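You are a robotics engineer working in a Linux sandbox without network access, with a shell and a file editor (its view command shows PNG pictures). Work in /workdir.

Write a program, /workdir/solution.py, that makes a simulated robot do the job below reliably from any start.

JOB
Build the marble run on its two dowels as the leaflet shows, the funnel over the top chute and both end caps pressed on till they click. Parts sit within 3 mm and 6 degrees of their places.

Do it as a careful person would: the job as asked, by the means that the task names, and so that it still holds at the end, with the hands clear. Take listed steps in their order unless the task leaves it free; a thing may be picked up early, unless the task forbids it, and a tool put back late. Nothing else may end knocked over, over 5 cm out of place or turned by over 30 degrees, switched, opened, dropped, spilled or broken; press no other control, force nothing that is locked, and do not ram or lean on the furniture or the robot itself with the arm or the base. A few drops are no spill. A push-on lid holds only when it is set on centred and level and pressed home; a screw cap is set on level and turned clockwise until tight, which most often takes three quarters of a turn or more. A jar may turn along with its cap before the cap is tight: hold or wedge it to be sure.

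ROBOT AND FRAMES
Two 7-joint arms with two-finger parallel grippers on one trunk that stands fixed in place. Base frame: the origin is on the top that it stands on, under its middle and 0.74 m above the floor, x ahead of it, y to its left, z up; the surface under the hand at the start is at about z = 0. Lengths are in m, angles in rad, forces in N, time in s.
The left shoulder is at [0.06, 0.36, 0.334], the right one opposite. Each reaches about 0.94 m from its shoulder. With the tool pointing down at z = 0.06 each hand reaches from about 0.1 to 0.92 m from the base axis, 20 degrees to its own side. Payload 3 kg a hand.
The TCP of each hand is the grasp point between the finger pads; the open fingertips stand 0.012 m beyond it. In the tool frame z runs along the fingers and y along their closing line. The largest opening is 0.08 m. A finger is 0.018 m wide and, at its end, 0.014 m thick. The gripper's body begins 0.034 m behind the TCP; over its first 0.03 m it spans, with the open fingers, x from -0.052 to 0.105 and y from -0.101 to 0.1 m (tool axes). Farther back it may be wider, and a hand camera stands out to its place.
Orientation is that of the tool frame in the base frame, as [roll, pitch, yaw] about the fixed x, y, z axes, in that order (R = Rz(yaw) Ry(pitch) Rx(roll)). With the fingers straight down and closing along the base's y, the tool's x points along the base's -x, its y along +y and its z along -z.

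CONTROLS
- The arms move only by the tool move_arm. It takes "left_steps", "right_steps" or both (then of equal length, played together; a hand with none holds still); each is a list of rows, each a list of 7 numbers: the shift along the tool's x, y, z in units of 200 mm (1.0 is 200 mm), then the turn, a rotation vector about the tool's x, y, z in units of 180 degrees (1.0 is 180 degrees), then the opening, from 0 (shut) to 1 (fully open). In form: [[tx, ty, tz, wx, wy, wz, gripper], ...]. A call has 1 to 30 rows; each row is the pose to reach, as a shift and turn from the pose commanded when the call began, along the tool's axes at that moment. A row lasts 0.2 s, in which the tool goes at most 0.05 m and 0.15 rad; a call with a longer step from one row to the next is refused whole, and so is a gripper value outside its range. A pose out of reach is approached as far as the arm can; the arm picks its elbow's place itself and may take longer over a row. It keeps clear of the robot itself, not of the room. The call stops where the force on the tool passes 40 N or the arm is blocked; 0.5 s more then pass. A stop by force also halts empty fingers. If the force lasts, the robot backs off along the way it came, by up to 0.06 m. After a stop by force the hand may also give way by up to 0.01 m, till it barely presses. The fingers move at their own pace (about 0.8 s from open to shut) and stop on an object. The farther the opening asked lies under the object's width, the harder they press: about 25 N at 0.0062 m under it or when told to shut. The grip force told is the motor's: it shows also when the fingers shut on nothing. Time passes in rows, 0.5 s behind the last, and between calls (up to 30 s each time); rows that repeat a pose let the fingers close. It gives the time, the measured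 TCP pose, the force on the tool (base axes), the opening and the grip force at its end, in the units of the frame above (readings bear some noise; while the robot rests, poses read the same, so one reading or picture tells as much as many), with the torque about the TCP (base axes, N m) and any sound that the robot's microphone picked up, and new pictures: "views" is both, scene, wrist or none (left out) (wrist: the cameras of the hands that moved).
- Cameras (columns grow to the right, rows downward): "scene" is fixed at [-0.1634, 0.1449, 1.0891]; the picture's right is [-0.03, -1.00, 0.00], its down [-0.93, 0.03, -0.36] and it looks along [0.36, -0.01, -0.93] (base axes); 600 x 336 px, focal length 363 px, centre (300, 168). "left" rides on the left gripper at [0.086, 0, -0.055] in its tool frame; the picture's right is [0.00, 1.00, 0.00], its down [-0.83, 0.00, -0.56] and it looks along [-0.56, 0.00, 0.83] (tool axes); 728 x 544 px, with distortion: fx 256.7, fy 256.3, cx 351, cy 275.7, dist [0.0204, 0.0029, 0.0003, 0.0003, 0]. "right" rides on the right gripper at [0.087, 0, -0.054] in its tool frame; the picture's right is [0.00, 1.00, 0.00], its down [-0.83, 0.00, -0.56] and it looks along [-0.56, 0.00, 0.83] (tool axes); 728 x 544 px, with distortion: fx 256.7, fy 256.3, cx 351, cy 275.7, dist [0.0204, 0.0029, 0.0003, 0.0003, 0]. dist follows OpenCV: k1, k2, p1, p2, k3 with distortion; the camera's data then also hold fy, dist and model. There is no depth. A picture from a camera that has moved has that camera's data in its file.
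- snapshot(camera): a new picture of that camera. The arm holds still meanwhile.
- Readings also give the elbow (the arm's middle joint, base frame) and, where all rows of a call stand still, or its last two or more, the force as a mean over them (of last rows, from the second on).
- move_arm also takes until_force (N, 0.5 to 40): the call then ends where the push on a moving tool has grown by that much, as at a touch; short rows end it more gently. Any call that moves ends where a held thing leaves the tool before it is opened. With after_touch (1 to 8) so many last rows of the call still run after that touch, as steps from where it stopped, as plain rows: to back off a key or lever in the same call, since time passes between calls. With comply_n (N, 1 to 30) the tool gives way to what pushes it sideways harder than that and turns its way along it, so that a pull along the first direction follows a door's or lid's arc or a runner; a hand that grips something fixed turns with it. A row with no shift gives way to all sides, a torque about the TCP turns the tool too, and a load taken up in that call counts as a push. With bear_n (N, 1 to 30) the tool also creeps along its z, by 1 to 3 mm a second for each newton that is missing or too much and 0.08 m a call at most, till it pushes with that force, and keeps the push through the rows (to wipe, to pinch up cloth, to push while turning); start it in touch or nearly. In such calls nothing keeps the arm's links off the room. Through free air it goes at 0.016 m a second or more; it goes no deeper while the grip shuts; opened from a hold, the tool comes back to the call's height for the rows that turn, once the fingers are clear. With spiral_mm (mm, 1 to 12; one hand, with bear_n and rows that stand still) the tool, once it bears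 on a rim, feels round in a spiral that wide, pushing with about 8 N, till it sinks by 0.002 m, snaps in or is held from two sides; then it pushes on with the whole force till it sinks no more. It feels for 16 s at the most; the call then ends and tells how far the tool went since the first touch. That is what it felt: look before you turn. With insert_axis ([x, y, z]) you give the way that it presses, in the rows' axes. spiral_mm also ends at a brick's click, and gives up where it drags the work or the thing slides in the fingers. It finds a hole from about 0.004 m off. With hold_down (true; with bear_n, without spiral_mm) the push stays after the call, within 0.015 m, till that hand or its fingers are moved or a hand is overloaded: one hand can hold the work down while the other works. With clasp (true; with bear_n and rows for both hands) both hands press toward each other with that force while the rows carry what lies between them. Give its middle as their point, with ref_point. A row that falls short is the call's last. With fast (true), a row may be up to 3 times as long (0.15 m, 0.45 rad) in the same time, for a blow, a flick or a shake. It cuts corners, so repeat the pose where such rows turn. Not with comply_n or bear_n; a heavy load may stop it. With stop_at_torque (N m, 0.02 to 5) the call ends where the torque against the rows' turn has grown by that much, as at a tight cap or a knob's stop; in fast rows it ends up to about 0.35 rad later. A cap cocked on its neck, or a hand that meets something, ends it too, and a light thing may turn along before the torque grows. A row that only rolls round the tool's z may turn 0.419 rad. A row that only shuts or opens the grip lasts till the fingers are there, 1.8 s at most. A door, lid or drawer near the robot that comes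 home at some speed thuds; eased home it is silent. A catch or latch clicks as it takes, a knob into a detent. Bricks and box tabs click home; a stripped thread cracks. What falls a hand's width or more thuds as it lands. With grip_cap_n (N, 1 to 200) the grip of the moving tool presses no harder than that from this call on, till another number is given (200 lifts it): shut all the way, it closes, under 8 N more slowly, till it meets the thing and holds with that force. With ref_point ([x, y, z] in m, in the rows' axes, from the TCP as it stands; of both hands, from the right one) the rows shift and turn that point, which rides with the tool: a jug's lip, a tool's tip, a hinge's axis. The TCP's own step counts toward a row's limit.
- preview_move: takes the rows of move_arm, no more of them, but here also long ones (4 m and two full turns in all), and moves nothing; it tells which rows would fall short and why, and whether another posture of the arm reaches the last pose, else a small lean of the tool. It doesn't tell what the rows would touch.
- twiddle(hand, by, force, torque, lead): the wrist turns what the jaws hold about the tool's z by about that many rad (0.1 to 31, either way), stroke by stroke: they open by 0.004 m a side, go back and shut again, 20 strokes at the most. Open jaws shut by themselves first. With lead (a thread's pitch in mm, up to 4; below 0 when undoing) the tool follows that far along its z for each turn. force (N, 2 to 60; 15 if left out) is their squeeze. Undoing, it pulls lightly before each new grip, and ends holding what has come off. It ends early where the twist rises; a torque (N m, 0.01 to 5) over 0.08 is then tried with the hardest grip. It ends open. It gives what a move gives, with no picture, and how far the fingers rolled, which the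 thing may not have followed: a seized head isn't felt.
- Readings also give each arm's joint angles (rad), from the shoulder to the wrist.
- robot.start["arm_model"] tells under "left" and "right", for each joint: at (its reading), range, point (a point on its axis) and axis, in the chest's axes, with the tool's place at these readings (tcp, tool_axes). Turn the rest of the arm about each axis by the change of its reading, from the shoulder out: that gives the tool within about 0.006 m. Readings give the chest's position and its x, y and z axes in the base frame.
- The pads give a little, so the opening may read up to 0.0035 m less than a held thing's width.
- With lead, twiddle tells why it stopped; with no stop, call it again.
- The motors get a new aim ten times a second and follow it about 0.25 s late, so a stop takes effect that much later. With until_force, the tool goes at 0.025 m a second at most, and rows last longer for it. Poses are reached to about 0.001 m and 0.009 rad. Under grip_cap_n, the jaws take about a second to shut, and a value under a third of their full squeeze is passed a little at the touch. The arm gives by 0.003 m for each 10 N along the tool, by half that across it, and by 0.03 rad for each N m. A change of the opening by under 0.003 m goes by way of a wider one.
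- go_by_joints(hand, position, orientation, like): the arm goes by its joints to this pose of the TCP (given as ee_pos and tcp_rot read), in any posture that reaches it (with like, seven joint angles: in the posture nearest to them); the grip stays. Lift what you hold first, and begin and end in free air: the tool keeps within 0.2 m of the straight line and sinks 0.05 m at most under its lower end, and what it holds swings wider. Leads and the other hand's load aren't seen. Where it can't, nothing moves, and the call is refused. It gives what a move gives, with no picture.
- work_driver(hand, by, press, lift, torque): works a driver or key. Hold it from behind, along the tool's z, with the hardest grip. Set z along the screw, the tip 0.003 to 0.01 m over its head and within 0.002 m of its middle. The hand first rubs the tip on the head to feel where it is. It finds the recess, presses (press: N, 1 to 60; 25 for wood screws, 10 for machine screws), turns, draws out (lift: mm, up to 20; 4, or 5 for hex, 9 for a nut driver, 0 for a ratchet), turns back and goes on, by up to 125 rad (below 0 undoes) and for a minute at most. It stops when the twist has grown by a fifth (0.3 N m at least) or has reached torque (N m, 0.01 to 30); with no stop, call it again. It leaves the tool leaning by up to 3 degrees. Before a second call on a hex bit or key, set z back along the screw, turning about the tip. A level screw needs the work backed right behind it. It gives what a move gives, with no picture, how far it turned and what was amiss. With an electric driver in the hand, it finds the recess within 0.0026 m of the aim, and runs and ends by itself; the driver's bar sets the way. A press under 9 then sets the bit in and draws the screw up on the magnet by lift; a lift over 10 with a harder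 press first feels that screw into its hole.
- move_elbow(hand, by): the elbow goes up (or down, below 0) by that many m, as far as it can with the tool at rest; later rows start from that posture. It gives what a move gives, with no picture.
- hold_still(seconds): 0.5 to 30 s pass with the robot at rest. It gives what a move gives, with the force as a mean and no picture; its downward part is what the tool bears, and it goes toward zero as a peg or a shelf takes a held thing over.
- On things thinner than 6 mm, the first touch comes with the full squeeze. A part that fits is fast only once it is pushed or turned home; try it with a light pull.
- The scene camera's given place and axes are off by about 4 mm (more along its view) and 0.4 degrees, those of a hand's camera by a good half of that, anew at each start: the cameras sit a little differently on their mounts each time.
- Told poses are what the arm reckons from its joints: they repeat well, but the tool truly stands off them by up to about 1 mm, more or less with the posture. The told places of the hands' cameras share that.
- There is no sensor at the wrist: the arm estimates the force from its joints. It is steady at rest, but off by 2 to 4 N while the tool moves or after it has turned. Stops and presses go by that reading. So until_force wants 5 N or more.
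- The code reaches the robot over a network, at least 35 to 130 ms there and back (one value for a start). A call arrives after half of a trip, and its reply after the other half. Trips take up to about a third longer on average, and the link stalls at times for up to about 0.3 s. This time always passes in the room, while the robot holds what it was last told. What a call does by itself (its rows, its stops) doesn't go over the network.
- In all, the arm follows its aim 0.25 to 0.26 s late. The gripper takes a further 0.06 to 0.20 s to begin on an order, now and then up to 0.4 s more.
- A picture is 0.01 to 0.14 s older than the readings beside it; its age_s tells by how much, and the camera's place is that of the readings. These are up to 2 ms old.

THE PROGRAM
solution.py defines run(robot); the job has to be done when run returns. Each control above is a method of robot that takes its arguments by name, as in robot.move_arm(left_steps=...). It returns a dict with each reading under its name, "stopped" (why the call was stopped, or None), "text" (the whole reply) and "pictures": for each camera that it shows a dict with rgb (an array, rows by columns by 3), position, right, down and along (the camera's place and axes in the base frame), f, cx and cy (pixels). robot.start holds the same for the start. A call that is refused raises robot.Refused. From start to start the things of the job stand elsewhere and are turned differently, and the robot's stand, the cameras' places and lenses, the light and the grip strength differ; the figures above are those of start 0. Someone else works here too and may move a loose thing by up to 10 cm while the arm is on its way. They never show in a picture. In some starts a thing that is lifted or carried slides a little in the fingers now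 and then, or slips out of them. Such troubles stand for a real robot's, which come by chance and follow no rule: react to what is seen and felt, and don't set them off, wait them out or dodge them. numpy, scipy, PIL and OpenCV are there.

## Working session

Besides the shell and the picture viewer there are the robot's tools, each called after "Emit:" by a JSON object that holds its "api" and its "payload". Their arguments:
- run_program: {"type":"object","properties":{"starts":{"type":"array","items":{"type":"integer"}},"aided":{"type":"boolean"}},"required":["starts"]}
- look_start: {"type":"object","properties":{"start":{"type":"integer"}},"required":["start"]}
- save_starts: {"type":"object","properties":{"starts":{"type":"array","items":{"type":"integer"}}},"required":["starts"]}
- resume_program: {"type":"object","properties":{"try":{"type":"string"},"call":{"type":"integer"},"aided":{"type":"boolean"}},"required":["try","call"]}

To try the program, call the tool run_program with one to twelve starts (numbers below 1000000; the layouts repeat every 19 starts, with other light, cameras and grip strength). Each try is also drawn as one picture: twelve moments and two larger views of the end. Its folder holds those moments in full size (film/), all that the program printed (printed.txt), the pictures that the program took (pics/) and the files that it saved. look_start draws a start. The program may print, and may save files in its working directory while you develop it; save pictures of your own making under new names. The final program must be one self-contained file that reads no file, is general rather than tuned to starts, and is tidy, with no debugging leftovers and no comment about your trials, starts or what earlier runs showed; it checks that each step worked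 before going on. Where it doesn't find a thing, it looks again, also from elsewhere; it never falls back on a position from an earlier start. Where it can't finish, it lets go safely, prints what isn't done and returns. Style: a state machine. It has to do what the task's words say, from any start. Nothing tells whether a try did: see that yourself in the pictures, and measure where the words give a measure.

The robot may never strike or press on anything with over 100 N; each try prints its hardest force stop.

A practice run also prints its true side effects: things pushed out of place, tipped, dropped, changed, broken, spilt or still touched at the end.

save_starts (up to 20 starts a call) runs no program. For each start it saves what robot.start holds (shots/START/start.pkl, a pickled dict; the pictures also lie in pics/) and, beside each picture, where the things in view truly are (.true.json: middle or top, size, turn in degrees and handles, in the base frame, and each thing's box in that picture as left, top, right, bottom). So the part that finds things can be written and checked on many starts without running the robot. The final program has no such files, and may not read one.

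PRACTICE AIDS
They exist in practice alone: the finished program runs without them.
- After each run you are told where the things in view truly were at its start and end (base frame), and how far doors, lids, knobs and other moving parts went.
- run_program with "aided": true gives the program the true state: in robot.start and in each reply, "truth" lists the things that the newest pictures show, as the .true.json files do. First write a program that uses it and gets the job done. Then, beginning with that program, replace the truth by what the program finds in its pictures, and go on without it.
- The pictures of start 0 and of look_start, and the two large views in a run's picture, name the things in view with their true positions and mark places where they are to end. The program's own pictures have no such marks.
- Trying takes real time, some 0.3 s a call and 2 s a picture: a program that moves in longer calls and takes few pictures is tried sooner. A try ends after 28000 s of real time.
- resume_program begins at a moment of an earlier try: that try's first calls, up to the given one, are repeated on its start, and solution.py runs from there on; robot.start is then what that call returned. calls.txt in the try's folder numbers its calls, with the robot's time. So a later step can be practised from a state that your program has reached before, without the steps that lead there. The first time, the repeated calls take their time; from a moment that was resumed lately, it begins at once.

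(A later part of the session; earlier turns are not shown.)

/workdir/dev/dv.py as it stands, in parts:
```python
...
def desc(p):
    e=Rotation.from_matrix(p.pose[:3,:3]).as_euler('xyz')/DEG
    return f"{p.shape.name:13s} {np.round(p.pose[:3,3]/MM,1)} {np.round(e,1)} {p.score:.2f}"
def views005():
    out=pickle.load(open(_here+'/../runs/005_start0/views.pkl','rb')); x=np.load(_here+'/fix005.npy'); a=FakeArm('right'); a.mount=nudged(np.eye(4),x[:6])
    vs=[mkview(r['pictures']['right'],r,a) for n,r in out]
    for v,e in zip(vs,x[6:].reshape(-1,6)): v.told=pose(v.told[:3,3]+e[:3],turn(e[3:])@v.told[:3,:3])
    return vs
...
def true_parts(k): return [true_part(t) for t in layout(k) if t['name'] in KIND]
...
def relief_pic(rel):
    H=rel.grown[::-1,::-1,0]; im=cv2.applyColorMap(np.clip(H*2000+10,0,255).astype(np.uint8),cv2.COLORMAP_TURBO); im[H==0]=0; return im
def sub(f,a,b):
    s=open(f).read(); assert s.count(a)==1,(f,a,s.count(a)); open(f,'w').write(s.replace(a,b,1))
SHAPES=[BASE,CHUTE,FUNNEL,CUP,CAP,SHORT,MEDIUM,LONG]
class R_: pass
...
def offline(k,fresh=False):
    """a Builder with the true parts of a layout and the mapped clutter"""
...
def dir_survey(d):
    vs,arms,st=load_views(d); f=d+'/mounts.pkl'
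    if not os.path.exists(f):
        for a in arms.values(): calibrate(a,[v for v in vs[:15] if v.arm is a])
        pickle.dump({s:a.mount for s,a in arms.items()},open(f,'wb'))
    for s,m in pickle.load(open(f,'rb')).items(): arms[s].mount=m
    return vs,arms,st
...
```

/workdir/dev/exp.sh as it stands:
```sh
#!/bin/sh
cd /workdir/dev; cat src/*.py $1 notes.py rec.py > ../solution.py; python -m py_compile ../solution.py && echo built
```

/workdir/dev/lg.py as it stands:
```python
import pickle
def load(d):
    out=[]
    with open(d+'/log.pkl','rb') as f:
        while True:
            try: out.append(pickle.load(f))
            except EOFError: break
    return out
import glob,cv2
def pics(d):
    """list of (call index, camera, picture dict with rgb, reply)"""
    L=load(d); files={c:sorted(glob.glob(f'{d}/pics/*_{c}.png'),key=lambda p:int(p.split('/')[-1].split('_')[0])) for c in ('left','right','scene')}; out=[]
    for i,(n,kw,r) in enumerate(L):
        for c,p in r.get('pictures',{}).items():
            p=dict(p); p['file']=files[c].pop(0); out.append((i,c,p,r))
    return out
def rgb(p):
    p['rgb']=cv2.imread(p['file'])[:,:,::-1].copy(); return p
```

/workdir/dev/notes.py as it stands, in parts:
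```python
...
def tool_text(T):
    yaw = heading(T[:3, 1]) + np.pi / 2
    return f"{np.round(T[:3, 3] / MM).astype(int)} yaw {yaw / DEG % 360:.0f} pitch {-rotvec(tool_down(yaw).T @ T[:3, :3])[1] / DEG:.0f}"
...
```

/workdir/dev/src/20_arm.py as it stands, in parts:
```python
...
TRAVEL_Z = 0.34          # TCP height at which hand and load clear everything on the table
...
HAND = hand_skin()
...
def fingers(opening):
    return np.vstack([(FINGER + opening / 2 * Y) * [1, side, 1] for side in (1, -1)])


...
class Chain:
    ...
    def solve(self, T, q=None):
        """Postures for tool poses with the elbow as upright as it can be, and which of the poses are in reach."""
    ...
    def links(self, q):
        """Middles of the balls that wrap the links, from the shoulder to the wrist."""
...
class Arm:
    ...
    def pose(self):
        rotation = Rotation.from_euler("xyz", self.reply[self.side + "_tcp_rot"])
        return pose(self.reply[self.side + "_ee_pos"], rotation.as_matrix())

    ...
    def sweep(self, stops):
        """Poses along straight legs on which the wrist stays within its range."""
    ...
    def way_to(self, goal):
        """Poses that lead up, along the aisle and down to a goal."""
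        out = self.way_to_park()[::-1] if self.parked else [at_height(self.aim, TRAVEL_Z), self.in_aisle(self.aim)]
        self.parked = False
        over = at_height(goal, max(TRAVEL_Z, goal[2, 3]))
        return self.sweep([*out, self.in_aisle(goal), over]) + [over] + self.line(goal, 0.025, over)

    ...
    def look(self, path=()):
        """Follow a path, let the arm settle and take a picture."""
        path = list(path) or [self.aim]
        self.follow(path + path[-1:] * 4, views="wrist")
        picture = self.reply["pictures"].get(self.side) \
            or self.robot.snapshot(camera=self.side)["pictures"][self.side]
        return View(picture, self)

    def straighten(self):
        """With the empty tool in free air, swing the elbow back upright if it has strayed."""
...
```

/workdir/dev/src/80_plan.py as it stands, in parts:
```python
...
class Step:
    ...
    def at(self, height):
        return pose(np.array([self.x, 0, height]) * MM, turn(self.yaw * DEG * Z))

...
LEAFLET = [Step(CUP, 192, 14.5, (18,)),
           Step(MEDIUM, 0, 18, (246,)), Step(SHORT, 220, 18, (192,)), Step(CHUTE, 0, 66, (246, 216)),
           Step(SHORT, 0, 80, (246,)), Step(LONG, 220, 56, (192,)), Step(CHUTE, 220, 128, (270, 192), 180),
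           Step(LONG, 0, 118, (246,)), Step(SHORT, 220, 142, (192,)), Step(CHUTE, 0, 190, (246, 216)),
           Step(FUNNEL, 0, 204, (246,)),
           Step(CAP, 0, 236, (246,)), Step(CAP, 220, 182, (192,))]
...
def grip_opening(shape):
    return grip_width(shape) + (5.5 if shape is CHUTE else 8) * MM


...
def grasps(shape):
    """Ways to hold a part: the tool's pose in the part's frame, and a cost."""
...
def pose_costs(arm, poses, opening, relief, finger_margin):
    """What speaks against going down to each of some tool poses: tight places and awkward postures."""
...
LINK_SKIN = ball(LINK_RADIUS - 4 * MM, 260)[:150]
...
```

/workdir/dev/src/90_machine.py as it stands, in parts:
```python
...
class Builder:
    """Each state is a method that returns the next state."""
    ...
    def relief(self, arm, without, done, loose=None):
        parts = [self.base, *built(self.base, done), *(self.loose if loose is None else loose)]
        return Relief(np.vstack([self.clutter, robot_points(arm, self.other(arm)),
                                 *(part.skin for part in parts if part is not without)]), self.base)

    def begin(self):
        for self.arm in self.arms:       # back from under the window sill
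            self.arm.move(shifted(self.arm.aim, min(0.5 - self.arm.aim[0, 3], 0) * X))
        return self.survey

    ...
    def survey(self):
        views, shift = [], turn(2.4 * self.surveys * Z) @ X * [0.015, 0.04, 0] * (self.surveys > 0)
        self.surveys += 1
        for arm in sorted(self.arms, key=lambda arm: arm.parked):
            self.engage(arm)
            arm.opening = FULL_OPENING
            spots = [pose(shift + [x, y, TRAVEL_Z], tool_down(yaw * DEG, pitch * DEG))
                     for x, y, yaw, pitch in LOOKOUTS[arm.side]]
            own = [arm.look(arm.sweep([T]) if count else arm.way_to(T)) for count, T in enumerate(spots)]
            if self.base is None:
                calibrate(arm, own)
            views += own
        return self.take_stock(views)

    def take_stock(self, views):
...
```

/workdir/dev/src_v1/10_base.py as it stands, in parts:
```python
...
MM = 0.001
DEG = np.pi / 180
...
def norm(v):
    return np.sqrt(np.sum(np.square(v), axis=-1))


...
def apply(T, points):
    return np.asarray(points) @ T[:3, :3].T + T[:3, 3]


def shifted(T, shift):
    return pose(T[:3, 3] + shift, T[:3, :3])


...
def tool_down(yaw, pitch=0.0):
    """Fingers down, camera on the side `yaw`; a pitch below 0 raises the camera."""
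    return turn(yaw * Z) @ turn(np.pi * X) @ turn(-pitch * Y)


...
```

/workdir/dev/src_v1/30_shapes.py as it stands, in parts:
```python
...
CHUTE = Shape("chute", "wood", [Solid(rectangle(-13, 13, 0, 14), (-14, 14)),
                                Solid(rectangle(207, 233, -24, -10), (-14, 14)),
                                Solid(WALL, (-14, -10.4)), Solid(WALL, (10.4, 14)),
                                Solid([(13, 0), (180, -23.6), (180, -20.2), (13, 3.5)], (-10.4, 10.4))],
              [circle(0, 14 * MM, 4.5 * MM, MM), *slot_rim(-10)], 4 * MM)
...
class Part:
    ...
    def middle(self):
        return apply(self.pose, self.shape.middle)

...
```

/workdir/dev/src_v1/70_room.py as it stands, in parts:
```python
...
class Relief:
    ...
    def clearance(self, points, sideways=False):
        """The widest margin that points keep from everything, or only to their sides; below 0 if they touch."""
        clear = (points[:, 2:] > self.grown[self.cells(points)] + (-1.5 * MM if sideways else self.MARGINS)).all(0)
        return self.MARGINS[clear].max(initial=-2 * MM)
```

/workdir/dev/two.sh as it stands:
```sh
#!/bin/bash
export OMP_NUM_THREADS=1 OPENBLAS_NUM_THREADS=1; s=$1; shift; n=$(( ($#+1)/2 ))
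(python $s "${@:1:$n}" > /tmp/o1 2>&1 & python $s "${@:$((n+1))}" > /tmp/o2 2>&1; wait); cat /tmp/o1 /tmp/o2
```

View /tmp/a.png

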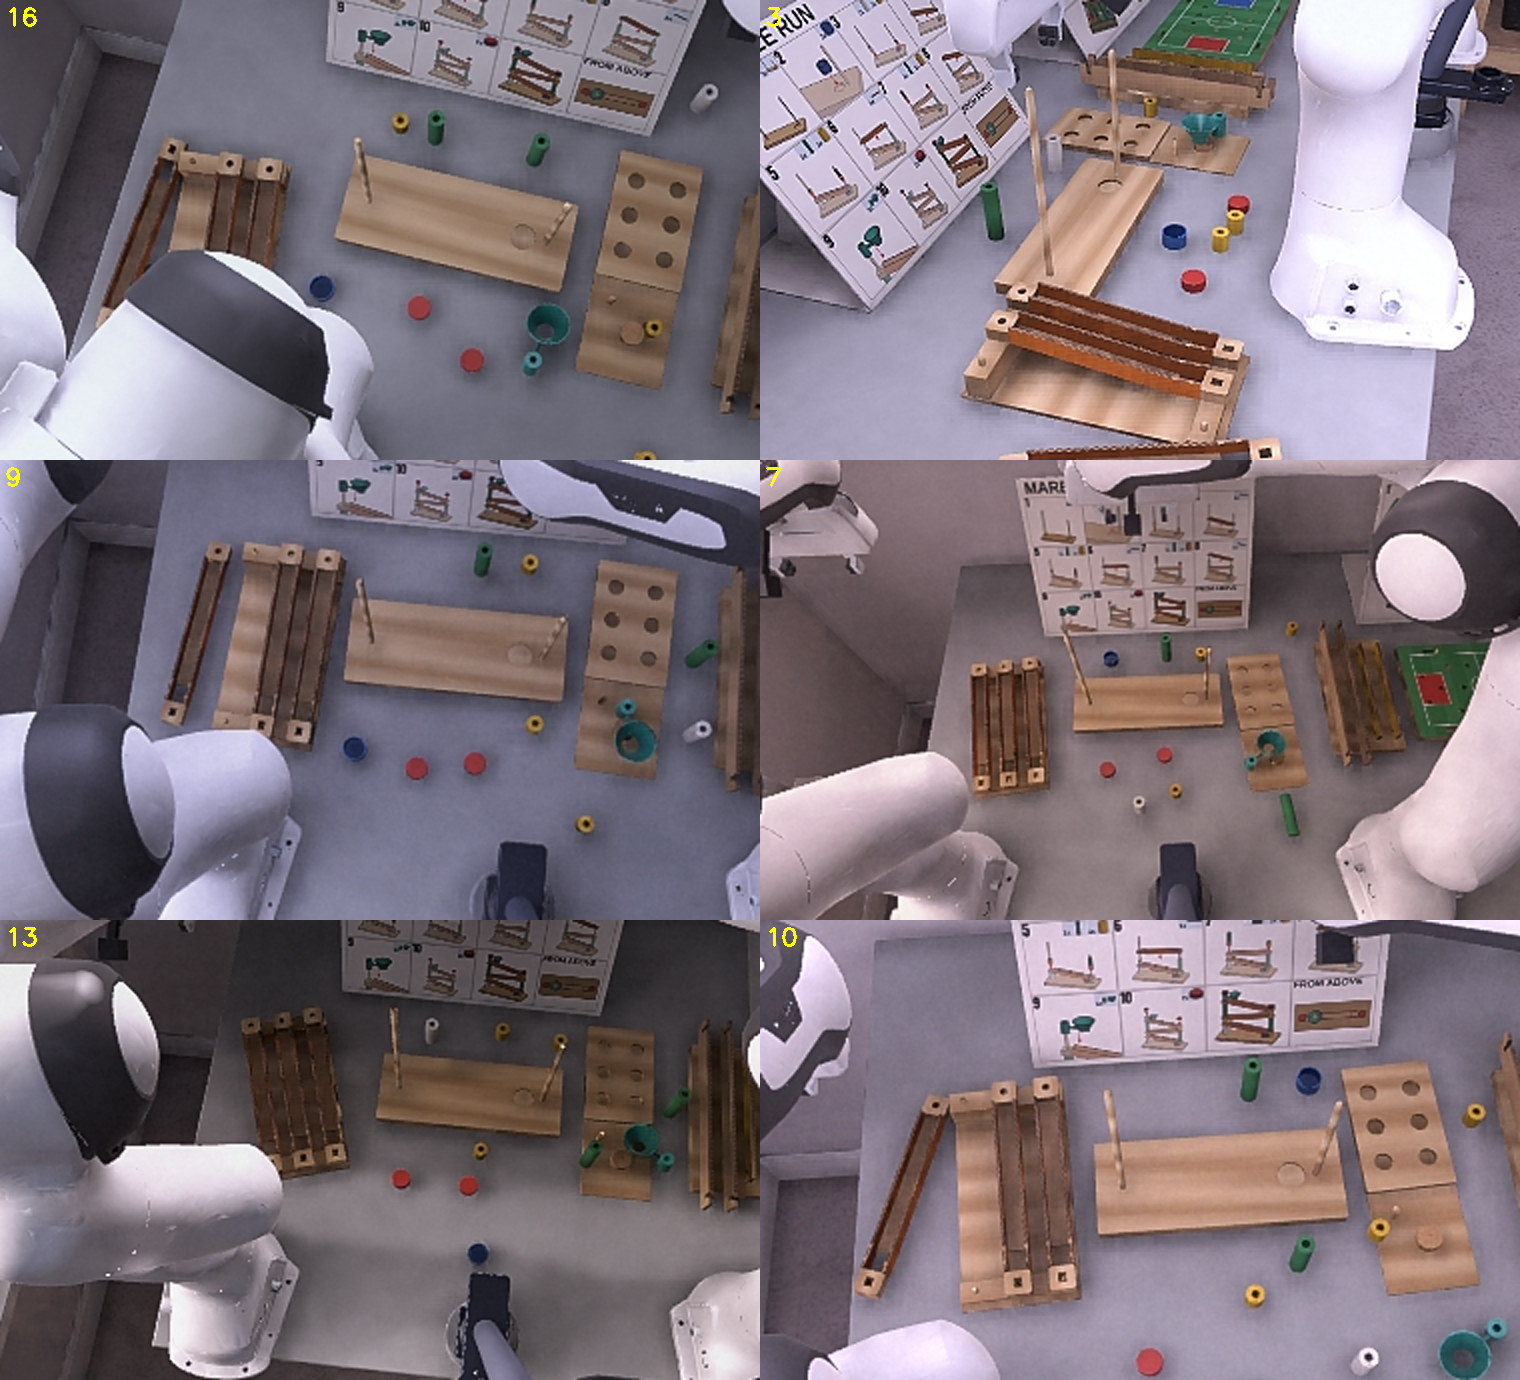

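```bash
cd /workdir/dev; cat > t19.py <<'E'
# per grasp: pick and place costs of chutes
from dv import *
import sys
k=int(sys.argv[1]); b=offline(k); print('base',b.base.pose[:3,3])
G=grasps(CHUTE); op=grip_opening(CHUTE)
f=lambda c:'  -' if c==np.inf else f'{c:3.0f}'
chs=sorted([p for p in b.loose if p.shape is CHUTE],key=lambda p:p.middle[1])
pit=(-45, -37, -30, -25, -20, -10, 0, 12, 20, 30)
def table(name,costs):
    if np.isinf(costs).all(): print(name,'none'); return
    print(name); D={}
    for (g,c0),c in zip(G,costs):
        t=tool_text(g).split(); D[(int(t[-3])%360,int(round(g[0,3]/MM)),int(t[-1]))]=c
    for x in sorted({k[1] for k in D}):
        row=[' '.join(f(D[y,x,p]) if (y,x,p) in D else '   ' for p in pit) for y in (0,180)]
        if any(ch.isdigit() for ch in ''.join(row)): print(f'{x:4d}',' | '.join(row))
a=b.arms[0]
for i in map(int,sys.argv[2].split(',')):
    p=chs[i]
    for a in b.arms: table(f'pick {a.side} {desc(p)}',pose_costs(a,np.array([p.pose@g for g,c in G]),op,b.relief(a,p,3),0))
for n in map(int,sys.argv[3:]):
    a=b.arms[0]; s=LEAFLET[n]
    table(f'place {a.side} {n}',pose_costs(a,np.array([b.base.pose@s.at(s.seat)@g for g,c in G]),op,b.relief(a,p,n),-np.inf))
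E
python t19.py 16 0,1 3 6 9
```

```text
base [0.36 0.35 0.  ]
pick left chute         [366.4 477.5  36. ] [   0.    0. -174.] 0.00 none
pick right chute         [366.4 477.5  36. ] [   0.    0. -174.] 0.00 none
pick left chute         [361.4 525.5  36. ] [   0.    0. -174.] 0.00 none
pick right chute         [361.4 525.5  36. ] [   0.    0. -174.] 0.00 none
place left 3
  62                                         |       3   -   -   -   -   -   -        
  70                       -   5   -   -     |                                        
  80                                         |       -   4   9   -   -   -   -        
  90                       5   3   -   -     |                                        
  92                                         |       -   3   1   6   -   -   -        
 103                                         |       -   -   3   1   -   -   -        
 105                   -   3   -   -   -     |                                        
 115                                         |           -   -   5   2   -   -        
 128                   7   -   -   -   -     |                                        
 130                                         |           -   -   -   1   2   -        
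 150                                         |               -   -   -   2   2        
place left 6
  45                       -   -   -   4     |       2   2   1   1   2   6   -        
  62                                         |       3   2   2   2   3   8   -        
  70                       -   2   2   2     |                                        
  80                                         |       -   2   2   2   7   -   -        
  90                       1   2   -   -     |                                        
  92                                         |       -   5   2   2  10   -   -        
 103                                         |       -   -   5   2   3   -   -        
 105                   1   2   -   -   -     |                                        
 115                                         |           -   -   5   3  10   -        
 117                   1   -   -   -   -     |                                        
 128                   6   -   -   -   -     |                                        
 130                                         |           -   -   -   3   3   -        
 150                                         |               -   -   -   4   5        
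place left 9
  45                       -   -   5   6     |       1   1   1   1   1   2   5        
  62                                         |       0   1   1   1   2   3   3        
  70                       -   3   4   6     |                                        
  80                                         |       0   0   1   1   2   9   -        
  90                       2   1   5   -     |                                        
  92                                         |       0   0   0   1   2   -   -        
 103                                         |       0   0   0   1   2   -   -        
 105                   2   2   2   5   -     |                                        
 115                                         |           0   0   0   1   4   -        
 117                   2   2   2   6   -     |                                        
 128                   2   2   2   6   -     |                                        
 130                                         |           1   1   0   1   1   -        
 140                   2   1   3   -   -   - |                                        
 150                                         |               1   1   1   1   1        
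 158                   2   1   5   -   -     |                                        
 175                   1   2   5   -   -     |               1   1   0   1   1        
```

```bash
cd /workdir/dev; cat >> dv.py <<'E'
def explain(arm,T,op,rel):
    o=f'fing {rel.clearance(apply(T,fingers(op)),True)/MM:3.0f} hand {rel.clearance(apply(T,HAND))/MM:3.0f}'; q=None
    for share in (1,.6,.3,0):
        t=shifted(T,share*max(TRAVEL_Z-T[2,3],0)*Z); q,ok=arm.chain.solve(t[None],q); L=arm.chain.links(q)[0]
        fi=min(cdist(L[-5:],L[:8]).min()-0.05,cdist(apply(t,HAND[::30]),L[:8]).min())
        if share in (0,1): o+=f' | {"ok" if ok[0] else "NO"} {np.round(q[0],2)} self {fi/MM:.0f} link {rel.clearance((L[-7:,None]+LINK_SKIN).reshape(-1,3))/MM:.0f}'
    return o
E
cat > t20.py <<'E'
from dv import *
import sys
k=int(sys.argv[1]); b=offline(k); op=grip_opening(CHUTE)
p=sorted([p for p in b.loose if p.shape is CHUTE],key=lambda p:p.middle[1])[int(sys.argv[2])]
a=b.arms[0]; rel=b.relief(a,p,3); print(a.chain.low,a.chain.high)
for x in (45,80):
  for yaw,pitch in ((180,0),(180,12),(180,20),(180,30),(0,-20),(0,-37)):
    print(x,yaw,pitch,explain(a,p.pose@pose(np.array([x,0,17-.141*x])*MM,tool_down(yaw*DEG,pitch*DEG)),op,rel))
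cv2.imwrite('/tmp/a.png',relief_pic(rel))
E
python t20.py 16 1
```

```text
[-2.86 -1.73 -2.86  0.1  -2.86 -0.58 -3.65] [2.86 1.73 2.86 3.04 2.86 3.12 2.08]
45 180 0 fing   0 hand  -2 | ok [-0.56 -0.81  0.    2.76  0.    1.19 -3.6 ] self 232 link 28 | ok [-0.56  0.14 -0.    2.98 -0.    0.02 -3.6 ] self 164 link 28
45 180 12 fing   0 hand  -2 | ok [-0.51 -0.66  0.    2.64 -0.08  1.36 -3.52] self 258 link 28 | ok [-0.56  0.13 -0.01  2.87 -0.28  0.34 -3.33] self 184 link 28
45 180 20 fing   0 hand  -2 | ok [-0.48 -0.56  0.    2.56 -0.12  1.48 -3.48] self 274 link 28 | ok [-0.52  0.16 -0.01  2.79 -0.28  0.53 -3.3 ] self 209 link 28
45 180 30 fing   0 hand  -2 | ok [-0.45 -0.44  0.01  2.46 -0.17  1.62 -3.45] self 293 link 28 | ok [-0.48  0.23 -0.01  2.67 -0.28  0.75 -3.27] self 240 link 20
45 0 -20 fing   0 hand  -2 | ok [-0.48 -0.56  0.    2.56 -0.12  1.48 -0.34] self 244 link 28 | ok [-0.53  0.16 -0.01  2.79 -0.28  0.53 -0.16] self 209 link 28
45 0 -37 fing   0 hand   0 | ok [-0.43 -0.35  0.01  2.4  -0.19  1.71 -0.29] self 272 link 28 | ok [-0.46  0.29 -0.01  2.59 -0.27  0.9  -0.12] self 260 link 28
80 180 0 fing   0 hand   6 | ok [-0.57 -0.94 -0.04  2.82 -0.04  1.26 -3.62] self 213 link 28 | ok [ 0.69 -0.95 -1.88  2.91 -1.71  0.9  -2.63] self 61 link 28
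80 180 12 fing   0 hand   0 | ok [-0.56 -0.78  0.01  2.71 -0.09  1.4  -3.57] self 240 link 28 | ok [-0.63  0.11 -0.02  2.95 -0.4   0.28 -3.29] self 152 link 28
80 180 20 fing   0 hand  -2 | ok [-0.52 -0.68  0.01  2.64 -0.13  1.5  -3.52] self 253 link 28 | ok [-0.59  0.14 -0.01  2.88 -0.36  0.47 -3.28] self 177 link 28
80 180 30 fing   0 hand  -2 | ok [-0.48 -0.55  0.01  2.55 -0.18  1.63 -3.48] self 266 link 28 | ok [-0.53  0.2  -0.01  2.77 -0.33  0.69 -3.26] self 211 link 28
80 0 -20 fing   0 hand  -2 | ok [-0.52 -0.68  0.01  2.64 -0.13  1.5  -0.38] self 216 link 28 | ok [-0.59  0.14 -0.01  2.88 -0.36  0.47 -0.14] self 177 link 28
80 0 -37 fing   0 hand  -2 | ok [-0.46 -0.46  0.01  2.5  -0.21  1.72 -0.31] self 244 link 28 | ok [-0.5   0.25 -0.01  2.69 -0.32  0.83 -0.11] self 234 link 20
```

```bash
cd /workdir/dev; cat exp_survey.py; python - <<'E'
from dv import *
sub('src/90_machine.py','''            own = [arm.look(arm.sweep([T]) if count else arm.way_to(T)) for count, T in enumerate(spots)]
''','''            own = []
            for spot in spots:
                own.append(arm.look(arm.sweep([spot]) if own else arm.way_to(spot)))
                arm.straighten()
''')
E
cat > exp_survey.py <<'E'


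def run(robot):
    b = Builder(robot)
    b.begin(); b.survey()
E
./exp.sh exp_survey.py
```

```text
LOOKOUTS = {"right": [(0.48, 0.06, 190, -15), (0.29, 0.10, 200, -25), (0.22, -0.05, 180, -20), (0.44, -0.06, 290, -10),
                      (0.31, -0.18, 250, -25), (0.44, -0.18, 170, -25), (0.50, -0.38, 180, -12), (0.37, -0.38, 150, -25)],
            "left": [(0.30, 0.66, 200, -25), (0.46, 0.63, 180, -20), (0.36, 0.50, 180, -28), (0.49, 0.40, 170, -15),
                     (0.47, 0.20, 120, -10), (0.37, 0.28, 70, -5), (0.29, 0.16, 180, -25)]}
def run(robot):
    np.set_printoptions(precision=2)
    arms={s:Arm(robot,s) for s in ('left','right')}
    for a in arms.values(): a.move(shifted(a.aim,min(0.5-a.aim[0,3],0)*X))
    for s,o in (('right','left'),('left','right')):
        arms[o].park(); a=arms[s]
        print('park',arms[o].joints,arms[o].chain.solve(arms[o].aim[None]),(arms[o].pose-arms[o].aim)[:3,3]*1000)
        for n,(x,y,yaw,pitch) in enumerate(LOOKOUTS[s]):
            T=pose([x,y,TRAVEL_Z],tool_down(yaw*DEG,pitch*DEG))
            a.look(a.sweep([T]) if n else a.way_to(T))
            print(s,a.joints,'canon',a.chain.solve(T[None]),(a.pose-T)[:3,3]*1000)
built
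```

Emit:
{"api": "run_program", "payload": {"starts": [48,49,50,51,52,53,54,55,56], "aided": true}}

```text
start 48: the program ran to its end; ended at 92 s after 28 calls; force stops 0; side effects: none; picture: runs/018_start48/film.png
truly, at the start (base frame, m): catch cup middle [0.488, -0.074, 0.009], turned 156.0 degrees; short spacer middle [0.228, 0.019, 0.012], turned 83.0 degrees; medium spacer middle [0.147, -0.087, 0.024], turned 22.0 degrees; marble chute middle [0.379, 0.402, 0.013], turned 163.0 degrees; short spacer middle [0.426, -0.26, 0.012], turned 95.0 degrees; long spacer middle [0.48, -0.001, 0.036], turned 70.0 degrees; marble chute middle [0.369, 0.278, 0.034], turned -177.0 degrees; short spacer middle [0.292, -0.126, 0.016], turned -78.0 degrees; long spacer middle [0.265, -0.034, 0.036], turned 47.0 degrees; marble chute middle [0.371, 0.23, 0.034], turned -177.0 degrees; marble funnel middle [0.154, -0.207, 0.014], turned 125.0 degrees; red end cap middle [0.166, 0.137, 0.007], turned -16.0 degrees; red end cap middle [0.119, 0.04, 0.007], turned 133.0 degrees; marble run leaflet middle [0.629, 0.045, 0.133], turned -90.0 degrees; marble run base middle [0.365, 0.045, 0.123], turned -90.0 degrees; spacer rack middle [0.363, -0.173, 0.015], turned -87.0 degrees
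truly, at the end (base frame, m): catch cup middle [0.488, -0.074, 0.009], turned 156.0 degrees; short spacer middle [0.228, 0.019, 0.012], turned 83.0 degrees; medium spacer middle [0.147, -0.087, 0.024], turned 22.0 degrees; marble chute middle [0.379, 0.402, 0.013], turned 163.0 degrees; short spacer middle [0.426, -0.26, 0.012], turned 95.0 degrees; long spacer middle [0.48, -0.001, 0.036], turned 70.0 degrees; marble chute middle [0.369, 0.278, 0.034], turned -177.0 degrees; short spacer middle [0.292, -0.126, 0.016], turned -78.0 degrees; long spacer middle [0.265, -0.034, 0.036], turned 47.0 degrees; marble chute middle [0.371, 0.23, 0.034], turned -177.0 degrees; marble funnel middle [0.154, -0.207, 0.014], turned 125.0 degrees; red end cap middle [0.166, 0.137, 0.007], turned -16.0 degrees; red end cap middle [0.119, 0.04, 0.007], turned 133.0 degrees; long rail middle [0.365, -0.343, 0.027], turned 0.0 degrees; long rail middle [0.365, -0.309, 0.027], turned 0.0 degrees; end rail middle [0.365, -0.377, 0.02], turned 0.0 degrees

start 49: the program ran to its end; ended at 92 s after 28 calls; force stops 0; side effects: none; picture: runs/018_start49/film.png
truly, at the start (base frame, m): catch cup middle [0.479, 0.39, 0.009], turned -32.0 degrees; short spacer middle [0.254, 0.295, 0.012], turned 32.0 degrees; medium spacer middle [0.473, 0.149, 0.024], turned -165.0 degrees; marble chute middle [0.286, 0.662, 0.034], turned 164.0 degrees; short spacer middle [0.245, 0.409, 0.012], turned -138.0 degrees; long spacer middle [0.22, 0.19, 0.036], turned -48.0 degrees; marble chute middle [0.273, 0.616, 0.034], turned 164.0 degrees; short spacer middle [0.461, 0.271, 0.012], turned 110.0 degrees; long spacer middle [0.195, 0.291, 0.036], turned -90.0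 degrees; marble chute middle [0.244, 0.578, 0.034], turned 165.0 degrees; marble funnel middle [0.183, 0.064, 0.023], turned 28.0 degrees; red end cap middle [0.478, 0.451, 0.007], turned -48.0 degrees; red end cap middle [0.48, 0.195, 0.007], turned 98.0 degrees; chute rest middle [0.273, 0.616, 0.022], turned -106.0 degrees; marble run base middle [0.365, 0.345, 0.123], turned -90.0 degrees; marble run leaflet middle [0.629, 0.345, 0.133], turned -90.0 degrees
truly, at the end (base frame, m): catch cup middle [0.479, 0.39, 0.009], turned -32.0 degrees; short spacer middle [0.254, 0.295, 0.012], turned 32.0 degrees; medium spacer middle [0.473, 0.149, 0.024], turned -165.0 degrees; marble chute middle [0.286, 0.662, 0.034], turned 164.0 degrees; short spacer middle [0.245, 0.409, 0.012], turned -138.0 degrees; long spacer middle [0.22, 0.19, 0.036], turned -48.0 degrees; marble chute middle [0.273, 0.616, 0.034], turned 164.0 degrees; short spacer middle [0.461, 0.271, 0.012], turned 110.0 degrees; long spacer middle [0.195, 0.291, 0.036], turned -90.0 degrees; marble chute middle [0.244, 0.578, 0.034], turned 165.0 degrees; marble funnel middle [0.183, 0.064, 0.023], turned 28.0 degrees; red end cap middle [0.478, 0.451, 0.007], turned -48.0 degrees; red end cap middle [0.48, 0.195, 0.007], turned 98.0 degrees; white goal middle [0.29, -0.511, 0.04], turned -90.0 degrees; red peg player middle [0.364, -0.511, 0.032], turned -90.0 degrees; red peg player middle [0.406, -0.511, 0.032], turned -90.0 degrees

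start 50: the program ran to its end; ended at 89 s after 28 calls; force stops 0; side effects: none; picture: runs/018_start50/film.png
truly, at the start (base frame, m): catch cup middle [0.123, 0.021, 0.009], turned 95.0 degrees; short spacer middle [0.177, -0.035, 0.012], turned 120.0 degrees; medium spacer middle [0.488, -0.012, 0.024], turned -8.0 degrees; marble chute middle [0.366, 0.331, 0.034], turned -177.0 degrees; short spacer middle [0.239, -0.025, 0.012], turned 57.0 degrees; long spacer middle [0.268, -0.243, 0.04], turned 44.0 degrees; marble chute middle [0.368, 0.283, 0.034], turned -177.0 degrees; short spacer middle [0.243, 0.018, 0.012], turned -155.0 degrees; long spacer middle [0.113, -0.135, 0.036], turned 162.0 degrees; marble chute middle [0.371, 0.235, 0.034], turned -177.0 degrees; marble funnel middle [0.453, -0.164, 0.021], turned 8.0 degrees; red end cap middle [0.252, 0.116, 0.007], turned 34.0 degrees; red end cap middle [0.24, -0.095, 0.007], turned 98.0 degrees; marble run leaflet middle [0.624, 0.058, 0.133], turned -89.0 degrees; marble run base middle [0.365, 0.045, 0.123], turned -90.0 degrees; chute rest middle [0.368, 0.283, 0.022], turned -87.0 degrees
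truly, at the end (base frame, m): catch cup middle [0.123, 0.021, 0.009], turned 95.0 degrees; short spacer middle [0.177, -0.035, 0.012], turned 120.0 degrees; medium spacer middle [0.488, -0.012, 0.024], turned -8.0 degrees; marble chute middle [0.366, 0.331, 0.034], turned -177.0 degrees; short spacer middle [0.239, -0.025, 0.012], turned 57.0 degrees; long spacer middle [0.268, -0.243, 0.04], turned 44.0 degrees; marble chute middle [0.368, 0.283, 0.034], turned -177.0 degrees; short spacer middle [0.243, 0.018, 0.012], turned -155.0 degrees; long spacer middle [0.113, -0.135, 0.036], turned 162.0 degrees; marble chute middle [0.371, 0.235, 0.034], turned -177.0 degrees; marble funnel middle [0.453, -0.164, 0.021], turned 8.0 degrees; red end cap middle [0.252, 0.116, 0.007], turned 34.0 degrees; red end cap middle [0.24, -0.095, 0.007], turned 98.0 degrees; long rail middle [0.365, -0.343, 0.027], turned 0.0 degrees; long rail middle [0.365, -0.309, 0.027], turned 0.0 degrees; end rail middle [0.365, -0.377, 0.02], turned 0.0 degrees

start 51: the program ran to its end; ended at 92 s after 29 calls; force stops 0; side effects: none; picture: runs/018_start51/film.png
truly, at the start (base frame, m): catch cup middle [0.117, 0.013, 0.009], turned 143.0 degrees; short spacer middle [0.478, 0.004, 0.012], turned 72.0 degrees; medium spacer middle [0.461, 0.114, 0.024], turned 137.0 degrees; marble chute middle [0.323, 0.361, 0.034], turned -164.0 degrees; long spacer middle [0.372, -0.265, 0.036], turned -70.0 degrees; marble chute middle [0.337, 0.315, 0.034], turned -164.0 degrees; short spacer middle [0.468, -0.088, 0.012], turned -54.0 degrees; long spacer middle [0.276, -0.138, 0.04], turned 68.0 degrees; marble chute middle [0.35, 0.269, 0.034], turned -164.0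 degrees; marble funnel middle [0.3, -0.228, 0.016], turned 57.0 degrees; red end cap middle [0.22, 0.137, 0.007], turned 31.0 degrees; red end cap middle [0.22, 0.035, 0.007], turned 45.0 degrees; marble run leaflet middle [0.625, 0.057, 0.133], turned -90.0 degrees; marble run base middle [0.365, 0.045, 0.123], turned -90.0 degrees; chute rest middle [0.337, 0.315, 0.022], turned -74.0 degrees; spacer rack middle [0.365, -0.185, 0.015], turned -90.0 degrees
truly, at the end (base frame, m): catch cup middle [0.117, 0.013, 0.009], turned 143.0 degrees; short spacer middle [0.478, 0.004, 0.012], turned 72.0 degrees; medium spacer middle [0.461, 0.114, 0.024], turned 137.0 degrees; marble chute middle [0.323, 0.361, 0.034], turned -164.0 degrees; short spacer middle [0.273, 0.022, 0.012], turned 38.0 degrees; long spacer middle [0.372, -0.265, 0.036], turned -70.0 degrees; marble chute middle [0.337, 0.315, 0.034], turned -164.0 degrees; short spacer middle [0.468, -0.088, 0.012], turned -54.0 degrees; long spacer middle [0.276, -0.138, 0.04], turned 68.0 degrees; marble chute middle [0.35, 0.269, 0.034], turned -164.0 degrees; marble funnel middle [0.3, -0.228, 0.016], turned 57.0 degrees; red end cap middle [0.22, 0.137, 0.007], turned 31.0 degrees; red end cap middle [0.22, 0.035, 0.007], turned 45.0 degrees; long rail middle [0.365, -0.343, 0.027], turned 0.0 degrees; long rail middle [0.365, -0.309, 0.027], turned 0.0 degrees; end rail middle [0.365, -0.377, 0.02], turned 0.0 degrees

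start 52: the program ran to its end; ended at 94 s after 29 calls; force stops 0; side effects: none; picture: runs/018_start52/film.png
truly, at the start (base frame, m): catch cup middle [0.18, 0.108, 0.009], turned 71.0 degrees; short spacer middle [0.193, -0.105, 0.012], turned 66.0 degrees; medium spacer middle [0.45, -0.024, 0.024], turned -80.0 degrees; marble chute middle [0.335, 0.296, 0.034], turned 168.0 degrees; short spacer middle [0.129, -0.123, 0.012], turned 135.0 degrees; long spacer middle [0.583, -0.296, 0.036], turned -29.0 degrees; marble chute middle [0.326, 0.249, 0.034], turned 168.0 degrees; short spacer middle [0.47, -0.076, 0.012], turned 74.0 degrees; long spacer middle [0.481, -0.159, 0.036], turned -143.0 degrees; marble chute middle [0.316, 0.202, 0.034], turned 168.0 degrees; marble funnel middle [0.286, -0.241, 0.023], turned -50.0 degrees; red end cap middle [0.132, 0.031, 0.007], turned 169.0 degrees; red end cap middle [0.257, -0.043, 0.007], turned 150.0 degrees; marble run leaflet middle [0.629, -0.005, 0.133], turned -90.0 degrees; marble run base middle [0.365, -0.005, 0.123], turned -90.0 degrees; chute rest middle [0.326, 0.249, 0.022], turned -102.0 degrees
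truly, at the end (base frame, m): catch cup middle [0.18, 0.108, 0.009], turned 71.0 degrees; short spacer middle [0.193, -0.105, 0.012], turned 66.0 degrees; medium spacer middle [0.45, -0.024, 0.024], turned -80.0 degrees; marble chute middle [0.335, 0.296, 0.034], turned 168.0 degrees; short spacer middle [0.129, -0.123, 0.012], turned 135.0 degrees; long spacer middle [0.583, -0.296, 0.036], turned -29.0 degrees; marble chute middle [0.326, 0.249, 0.034], turned 168.0 degrees; short spacer middle [0.47, -0.076, 0.012], turned 74.0 degrees; long spacer middle [0.481, -0.159, 0.036], turned -143.0 degrees; marble chute middle [0.316, 0.202, 0.034], turned 168.0 degrees; marble funnel middle [0.286, -0.241, 0.023], turned -50.0 degrees; red end cap middle [0.132, 0.031, 0.007], turned 169.0 degrees; red end cap middle [0.257, -0.043, 0.007], turned 150.0 degrees; long rail middle [0.365, -0.393, 0.027], turned 0.0 degrees; long rail middle [0.365, -0.359, 0.027], turned 0.0 degrees; end rail middle [0.365, -0.427, 0.02], turned 0.0 degrees

start 53: the program ran to its end; ended at 95 s after 29 calls; force stops 0; side effects: none; picture: runs/018_start53/film.png
truly, at the start (base frame, m): catch cup middle [0.191, 0.093, 0.009], turned -117.0 degrees; short spacer middle [0.494, -0.068, 0.012], turned -41.0 degrees; medium spacer middle [0.322, -0.235, 0.028], turned -125.0 degrees; marble chute middle [0.306, 0.37, 0.034], turned 175.0 degrees; short spacer middle [0.465, 0.118, 0.012], turned 21.0 degrees; long spacer middle [0.495, -0.002, 0.036], turned 4.0 degrees; marble chute middle [0.302, 0.322, 0.034], turned 175.0 degrees; short spacer middle [0.225, -0.019, 0.012], turned -102.0 degrees; long spacer middle [0.43, -0.268, 0.036], turned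 3.0 degrees; marble chute middle [0.297, 0.275, 0.034], turned 175.0 degrees; marble funnel middle [0.148, -0.195, 0.014], turned 55.0 degrees; red end cap middle [0.127, 0.072, 0.007], turned -73.0 degrees; red end cap middle [0.162, -0.079, 0.007], turned 89.0 degrees; marble run leaflet middle [0.629, 0.045, 0.133], turned -90.0 degrees; marble run base middle [0.365, 0.045, 0.123], turned -90.0 degrees; chute rest middle [0.302, 0.322, 0.022], turned -95.0 degrees
truly, at the end (base frame, m): catch cup middle [0.191, 0.093, 0.009], turned -117.0 degrees; short spacer middle [0.494, -0.068, 0.012], turned -41.0 degrees; medium spacer middle [0.322, -0.235, 0.028], turned -125.0 degrees; marble chute middle [0.306, 0.37, 0.034], turned 175.0 degrees; short spacer middle [0.465, 0.118, 0.012], turned 21.0 degrees; long spacer middle [0.495, -0.002, 0.036], turned 4.0 degrees; marble chute middle [0.302, 0.322, 0.034], turned 175.0 degrees; short spacer middle [0.225, -0.019, 0.012], turned -102.0 degrees; long spacer middle [0.43, -0.268, 0.036], turned 3.0 degrees; marble chute middle [0.297, 0.275, 0.034], turned 175.0 degrees; marble funnel middle [0.148, -0.195, 0.014], turned 55.0 degrees; red end cap middle [0.127, 0.072, 0.007], turned -73.0 degrees; red end cap middle [0.162, -0.079, 0.007], turned 89.0 degrees; long rail middle [0.365, -0.343, 0.027], turned 0.0 degrees; long rail middle [0.365, -0.309, 0.027], turned 0.0 degrees; end rail middle [0.365, -0.377, 0.02], turned 0.0 degrees

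start 54: the program ran to its end; ended at 92 s after 28 calls; force stops 0; side effects: none; picture: runs/018_start54/film.png
truly, at the start (base frame, m): catch cup middle [0.247, 0.384, 0.009], turned -170.0 degrees; short spacer middle [0.472, 0.342, 0.012], turned 28.0 degrees; medium spacer middle [0.589, -0.018, 0.024], turned -157.0 degrees; marble chute middle [0.26, 0.613, 0.013], turned -3.0 degrees; short spacer middle [0.141, -0.032, 0.012], turned 36.0 degrees; long spacer middle [0.47, 0.17, 0.036], turned -75.0 degrees; marble chute middle [0.252, 0.514, 0.034], turned -174.0 degrees; short spacer middle [0.293, -0.011, 0.016], turned 36.0 degrees; long spacer middle [0.468, 0.297, 0.036], turned 167.0 degrees; marble chute middle [0.257, 0.466, 0.034], turned -174.0 degrees; marble funnel middle [0.249, 0.114, 0.014], turned -11.0 degrees; red end cap middle [0.252, 0.265, 0.007], turned 2.0 degrees; red end cap middle [0.206, 0.189, 0.007], turned 23.0 degrees; spacer rack middle [0.365, 0.015, 0.015], turned -90.0 degrees; long rail middle [0.365, -0.109, 0.027], turned 0.0 degrees; marble run leaflet middle [0.629, 0.245, 0.133], turned -90.0 degrees
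truly, at the end (base frame, m): catch cup middle [0.247, 0.384, 0.009], turned -170.0 degrees; short spacer middle [0.472, 0.342, 0.012], turned 28.0 degrees; medium spacer middle [0.589, -0.018, 0.024], turned -157.0 degrees; marble chute middle [0.26, 0.613, 0.013], turned -3.0 degrees; short spacer middle [0.141, -0.032, 0.012], turned 36.0 degrees; long spacer middle [0.47, 0.17, 0.036], turned -75.0 degrees; marble chute middle [0.252, 0.514, 0.034], turned -174.0 degrees; short spacer middle [0.293, -0.011, 0.016], turned 36.0 degrees; long spacer middle [0.468, 0.297, 0.036], turned 167.0 degrees; marble chute middle [0.257, 0.466, 0.034], turned -174.0 degrees; marble funnel middle [0.249, 0.114, 0.014], turned -11.0 degrees; red end cap middle [0.252, 0.265, 0.007], turned 2.0 degrees; red end cap middle [0.206, 0.189, 0.007], turned 23.0 degrees; soccer pitch middle [0.365, -0.405, 0.009], turned -90.0 degrees; peg soccer leaflet middle [0.629, -0.405, 0.133], turned -90.0 degrees; end rail middle [0.365, -0.211, 0.02], turned 0.0 degrees

start 55: the program ran to its end; ended at 90 s after 28 calls; force stops 0; side effects: none; picture: runs/018_start55/film.png
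truly, at the start (base frame, m): catch cup middle [0.489, 0.106, 0.009], turned -9.0 degrees; short spacer middle [0.458, -0.076, 0.012], turned -157.0 degrees; medium spacer middle [0.46, 0.057, 0.024], turned -177.0 degrees; marble chute middle [0.326, 0.364, 0.034], turned -176.0 degrees; short spacer middle [0.195, -0.226, 0.016], turned -21.0 degrees; long spacer middle [0.507, -0.246, 0.036], turned 8.0 degrees; marble chute middle [0.329, 0.316, 0.034], turned -176.0 degrees; short spacer middle [0.289, -0.221, 0.016], turned 30.0 degrees; long spacer middle [0.267, 0.132, 0.036], turned 115.0 degrees; marble chute middle [0.333, 0.268, 0.034], turned -176.0 degrees; marble funnel middle [0.219, -0.031, 0.014], turned -80.0 degrees; red end cap middle [0.468, 0.001, 0.007], turned -46.0 degrees; red end cap middle [0.275, -0.111, 0.007], turned 1.0 degrees; marble run leaflet middle [0.626, 0.045, 0.133], turned -90.0 degrees; marble run base middle [0.365, 0.045, 0.123], turned -90.0 degrees; spacer rack middle [0.322, -0.203, 0.015], turned -86.0 degrees
truly, at the end (base frame, m): catch cup middle [0.489, 0.106, 0.009], turned -9.0 degrees; short spacer middle [0.458, -0.076, 0.012], turned -157.0 degrees; medium spacer middle [0.46, 0.057, 0.024], turned -177.0 degrees; marble chute middle [0.326, 0.364, 0.034], turned -176.0 degrees; short spacer middle [0.195, -0.226, 0.016], turned -21.0 degrees; long spacer middle [0.507, -0.246, 0.036], turned 8.0 degrees; marble chute middle [0.329, 0.316, 0.034], turned -176.0 degrees; short spacer middle [0.289, -0.221, 0.016], turned 30.0 degrees; long spacer middle [0.267, 0.132, 0.036], turned 115.0 degrees; marble chute middle [0.333, 0.268, 0.034], turned -176.0 degrees; marble funnel middle [0.219, -0.031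, 0.014], turned -80.0 degrees; red end cap middle [0.468, 0.001, 0.007], turned -46.0 degrees; red end cap middle [0.275, -0.111, 0.007], turned 1.0 degrees; long rail middle [0.365, -0.343, 0.027], turned 0.0 degrees; long rail middle [0.365, -0.309, 0.027], turned 0.0 degrees; end rail middle [0.365, -0.377, 0.02], turned 0.0 degrees

start 56: the program ran to its end; ended at 93 s after 28 calls; force stops 0; side effects: none; picture: runs/018_start56/film.png
truly, at the start (base frame, m): catch cup middle [0.273, 0.184, 0.009], turned 80.0 degrees; short spacer middle [0.415, -0.269, 0.012], turned 122.0 degrees; medium spacer middle [0.551, -0.218, 0.024], turned -132.0 degrees; marble chute middle [0.283, 0.401, 0.015], turned 168.0 degrees; short spacer middle [0.324, -0.184, 0.016], turned 126.0 degrees; long spacer middle [0.232, -0.252, 0.036], turned 158.0 degrees; marble chute middle [0.375, 0.316, 0.034], turned -170.0 degrees; short spacer middle [0.482, 0.02, 0.012], turned -145.0 degrees; long spacer middle [0.394, -0.118, 0.036], turned 86.0 degrees; marble chute middle [0.192, 0.162, 0.013], turned 89.0 degrees; marble funnel middle [0.25, -0.172, 0.018], turned -77.0 degrees; red end cap middle [0.252, 0.094, 0.007], turned -124.0 degrees; red end cap middle [0.267, -0.007, 0.007], turned 165.0 degrees; marble run leaflet middle [0.629, 0.045, 0.133], turned -90.0 degrees; chute rest middle [0.375, 0.316, 0.022], turned -80.0 degrees; marble run base middle [0.365, 0.045, 0.123], turned -90.0 degrees
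truly, at the end (base frame, m): catch cup middle [0.273, 0.184, 0.009], turned 80.0 degrees; short spacer middle [0.415, -0.269, 0.012], turned 122.0 degrees; medium spacer middle [0.551, -0.218, 0.024], turned -132.0 degrees; marble chute middle [0.283, 0.401, 0.015], turned 168.0 degrees; short spacer middle [0.324, -0.184, 0.016], turned 126.0 degrees; long spacer middle [0.232, -0.252, 0.036], turned 158.0 degrees; marble chute middle [0.375, 0.316, 0.034], turned -170.0 degrees; short spacer middle [0.482, 0.02, 0.012], turned -145.0 degrees; long spacer middle [0.394, -0.118, 0.036], turned 86.0 degrees; marble chute middle [0.192, 0.162, 0.013], turned 89.0 degrees; marble funnel middle [0.25, -0.172, 0.018], turned -77.0 degrees; red end cap middle [0.252, 0.094, 0.007], turned -124.0 degrees; red end cap middle [0.267, -0.007, 0.007], turned 165.0 degrees; long rail middle [0.365, -0.343, 0.027], turned 0.0 degrees; long rail middle [0.365, -0.309, 0.027], turned 0.0 degrees; end rail middle [0.365, -0.377, 0.02], turned 0.0 degrees
```

```bash
cd /workdir/dev; cat >> dv.py <<'E'
def offline(k,fresh=False):
    """a Builder as it is after the first survey of a layout"""
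    f=f'{_here}/cache/stock{k}.pkl'; r=R_()
    if fresh or not os.path.exists(f):
        d=glob.glob(f'{_here}/../runs/01[78]_start{k+38}')[0]; vs,arms,st=dir_survey(d); st=dict(st); st['pictures']={}
        r.start=st; b=Builder(r); b.take_stock(vs[:15])
        pickle.dump((st,b.clutter,[(SHAPES.index(p.shape),p.pose,p.score) for p in [b.base,*b.loose]]),open(f,'wb'))
    r.start,clutter,parts=pickle.load(open(f,'rb')); b=Builder(r); b.clutter=clutter
    b.base,*b.loose=[Part(SHAPES[i],T,s) for i,T,s in parts]; return b
E
cat > t21.py <<'E'
import dv
from dv import *
import sys
dv.note=lambda *a:None
for k in map(int,sys.argv[1:]):
    t=time.time(); b=offline(k,True); T=true_parts(k); o=f'{k:2d} {time.time()-t:.0f}s n{len(b.loose)}'
    for p in [b.base,*b.loose]:
        e=min((norm(p.middle-t.middle) for t in T if t.shape is p.shape),default=9)/MM
        o+=f' {p.shape.name[:2]}{p.score*100:.0f}'+(f'(ERR {e:.1f})' if e>3 else '')
    print(o,flush=True)
E
./two.sh t21.py $(seq 0 18); grep -c go_by ../runs/018*/calls.txt | tr '\n' ' '
```

```text
 0 15s n13 ba66 cu54 me69 sh67 sh66 sh62 ch59 ch53 ch51 lo57 lo53 fu52 en64 en63
 1 13s n13 ba64 cu65 me74 sh77 sh69 sh57 ch56 ch55 ch55 lo71 lo62 fu58 en74 en67
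 2 13s n13 ba58 cu65 me57 sh65 sh64 sh63 ch58 ch57 ch54 lo73 lo66 fu52 en72 en69
 3 13s n13 ba65 cu62 me71 sh76 sh75 sh71 ch61 ch59 ch59 lo70 lo64 fu61 en75 en75
 4 14s n13 ba63 cu57 me73 sh68 sh68 sh65 ch58 ch52 ch50 lo72 lo60 fu54 en70 en70
 5 12s n13 ba63 cu56 me63 sh70 sh68 sh67 ch60 ch60 ch58 lo76 lo73 fu58 en75 en74
 6 12s n13 ba64 cu61 me73 sh68 sh67 sh67 ch61 ch59 ch57 lo73 lo72 fu60 en73 en71
 7 15s n13 ba65 cu63 me65 sh68 sh66 sh61 ch62 ch58 ch56 lo73 lo69 fu57 en76 en75
 8 16s n13 ba53 cu42 me59(ERR 3.5) sh66(ERR 3.5) sh55(ERR 3.9) sh42 ch47 ch44(ERR 4.7) ch43(ERR 4.7) lo68(ERR 3.1) lo59(ERR 3.3) fu50(ERR 4.1) en57(ERR 3.9) en49(ERR 4.2)
 9 11s n13 ba64 cu66 me69 sh71 sh70 sh68 ch61 ch61 ch58 lo74 lo70 fu58 en77 en72
10 12s n13 ba59 cu61 me68 sh67 sh67 sh65 ch51 ch50 ch50 lo80 lo75 fu57 en72 en71
11 12s n13 ba60 cu60 me67 sh68 sh66 sh65 ch55 ch55 ch51 lo77 lo74 fu57 en73 en72
12 13s n13 ba63 cu63 me70 sh71 sh70 sh69 ch61 ch60 ch59 lo81 lo75 fu60 en77 en73
13 12s n13 ba67 cu69 me65 sh73 sh71 sh71 ch57 ch57 ch57 lo84 lo77 fu64 en80 en80
14 13s n13 ba66 cu65 me63 sh78 sh75 sh71 ch62 ch59 ch59 lo78 lo74 fu64 en78 en77
15 14s n13 ba61 cu55 me69 sh63 sh62 sh60 ch57 ch56 ch55 lo58 lo57 fu56 en68 en64
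16 15s n13 ba68 cu59 me30(ERR 225.8) sh72 sh65 sh64 ch59 ch59 ch50 lo66 lo64 fu60 en73 en71
17 13s n13 ba61 cu63 me61 sh74 sh73 sh72 ch57 ch56 ch52 lo86 lo73 fu61 en78 en73
18 12s n13 ba63 cu65 me77 sh76 sh72 sh69 ch58 ch56 ch56 lo78 lo64 fu63 en75 en71
../runs/018_start48/calls.txt:6 ../runs/018_start49/calls.txt:6 ../runs/018_start50/calls.txt:6 ../runs/018_start51/calls.txt:7 ../runs/018_start52/calls.txt:7 ../runs/018_start53/calls.txt:7 ../runs/018_start54/calls.txt:6 ../runs/018_start55/calls.txt:6 ../runs/018_start56/calls.txt:6 
```

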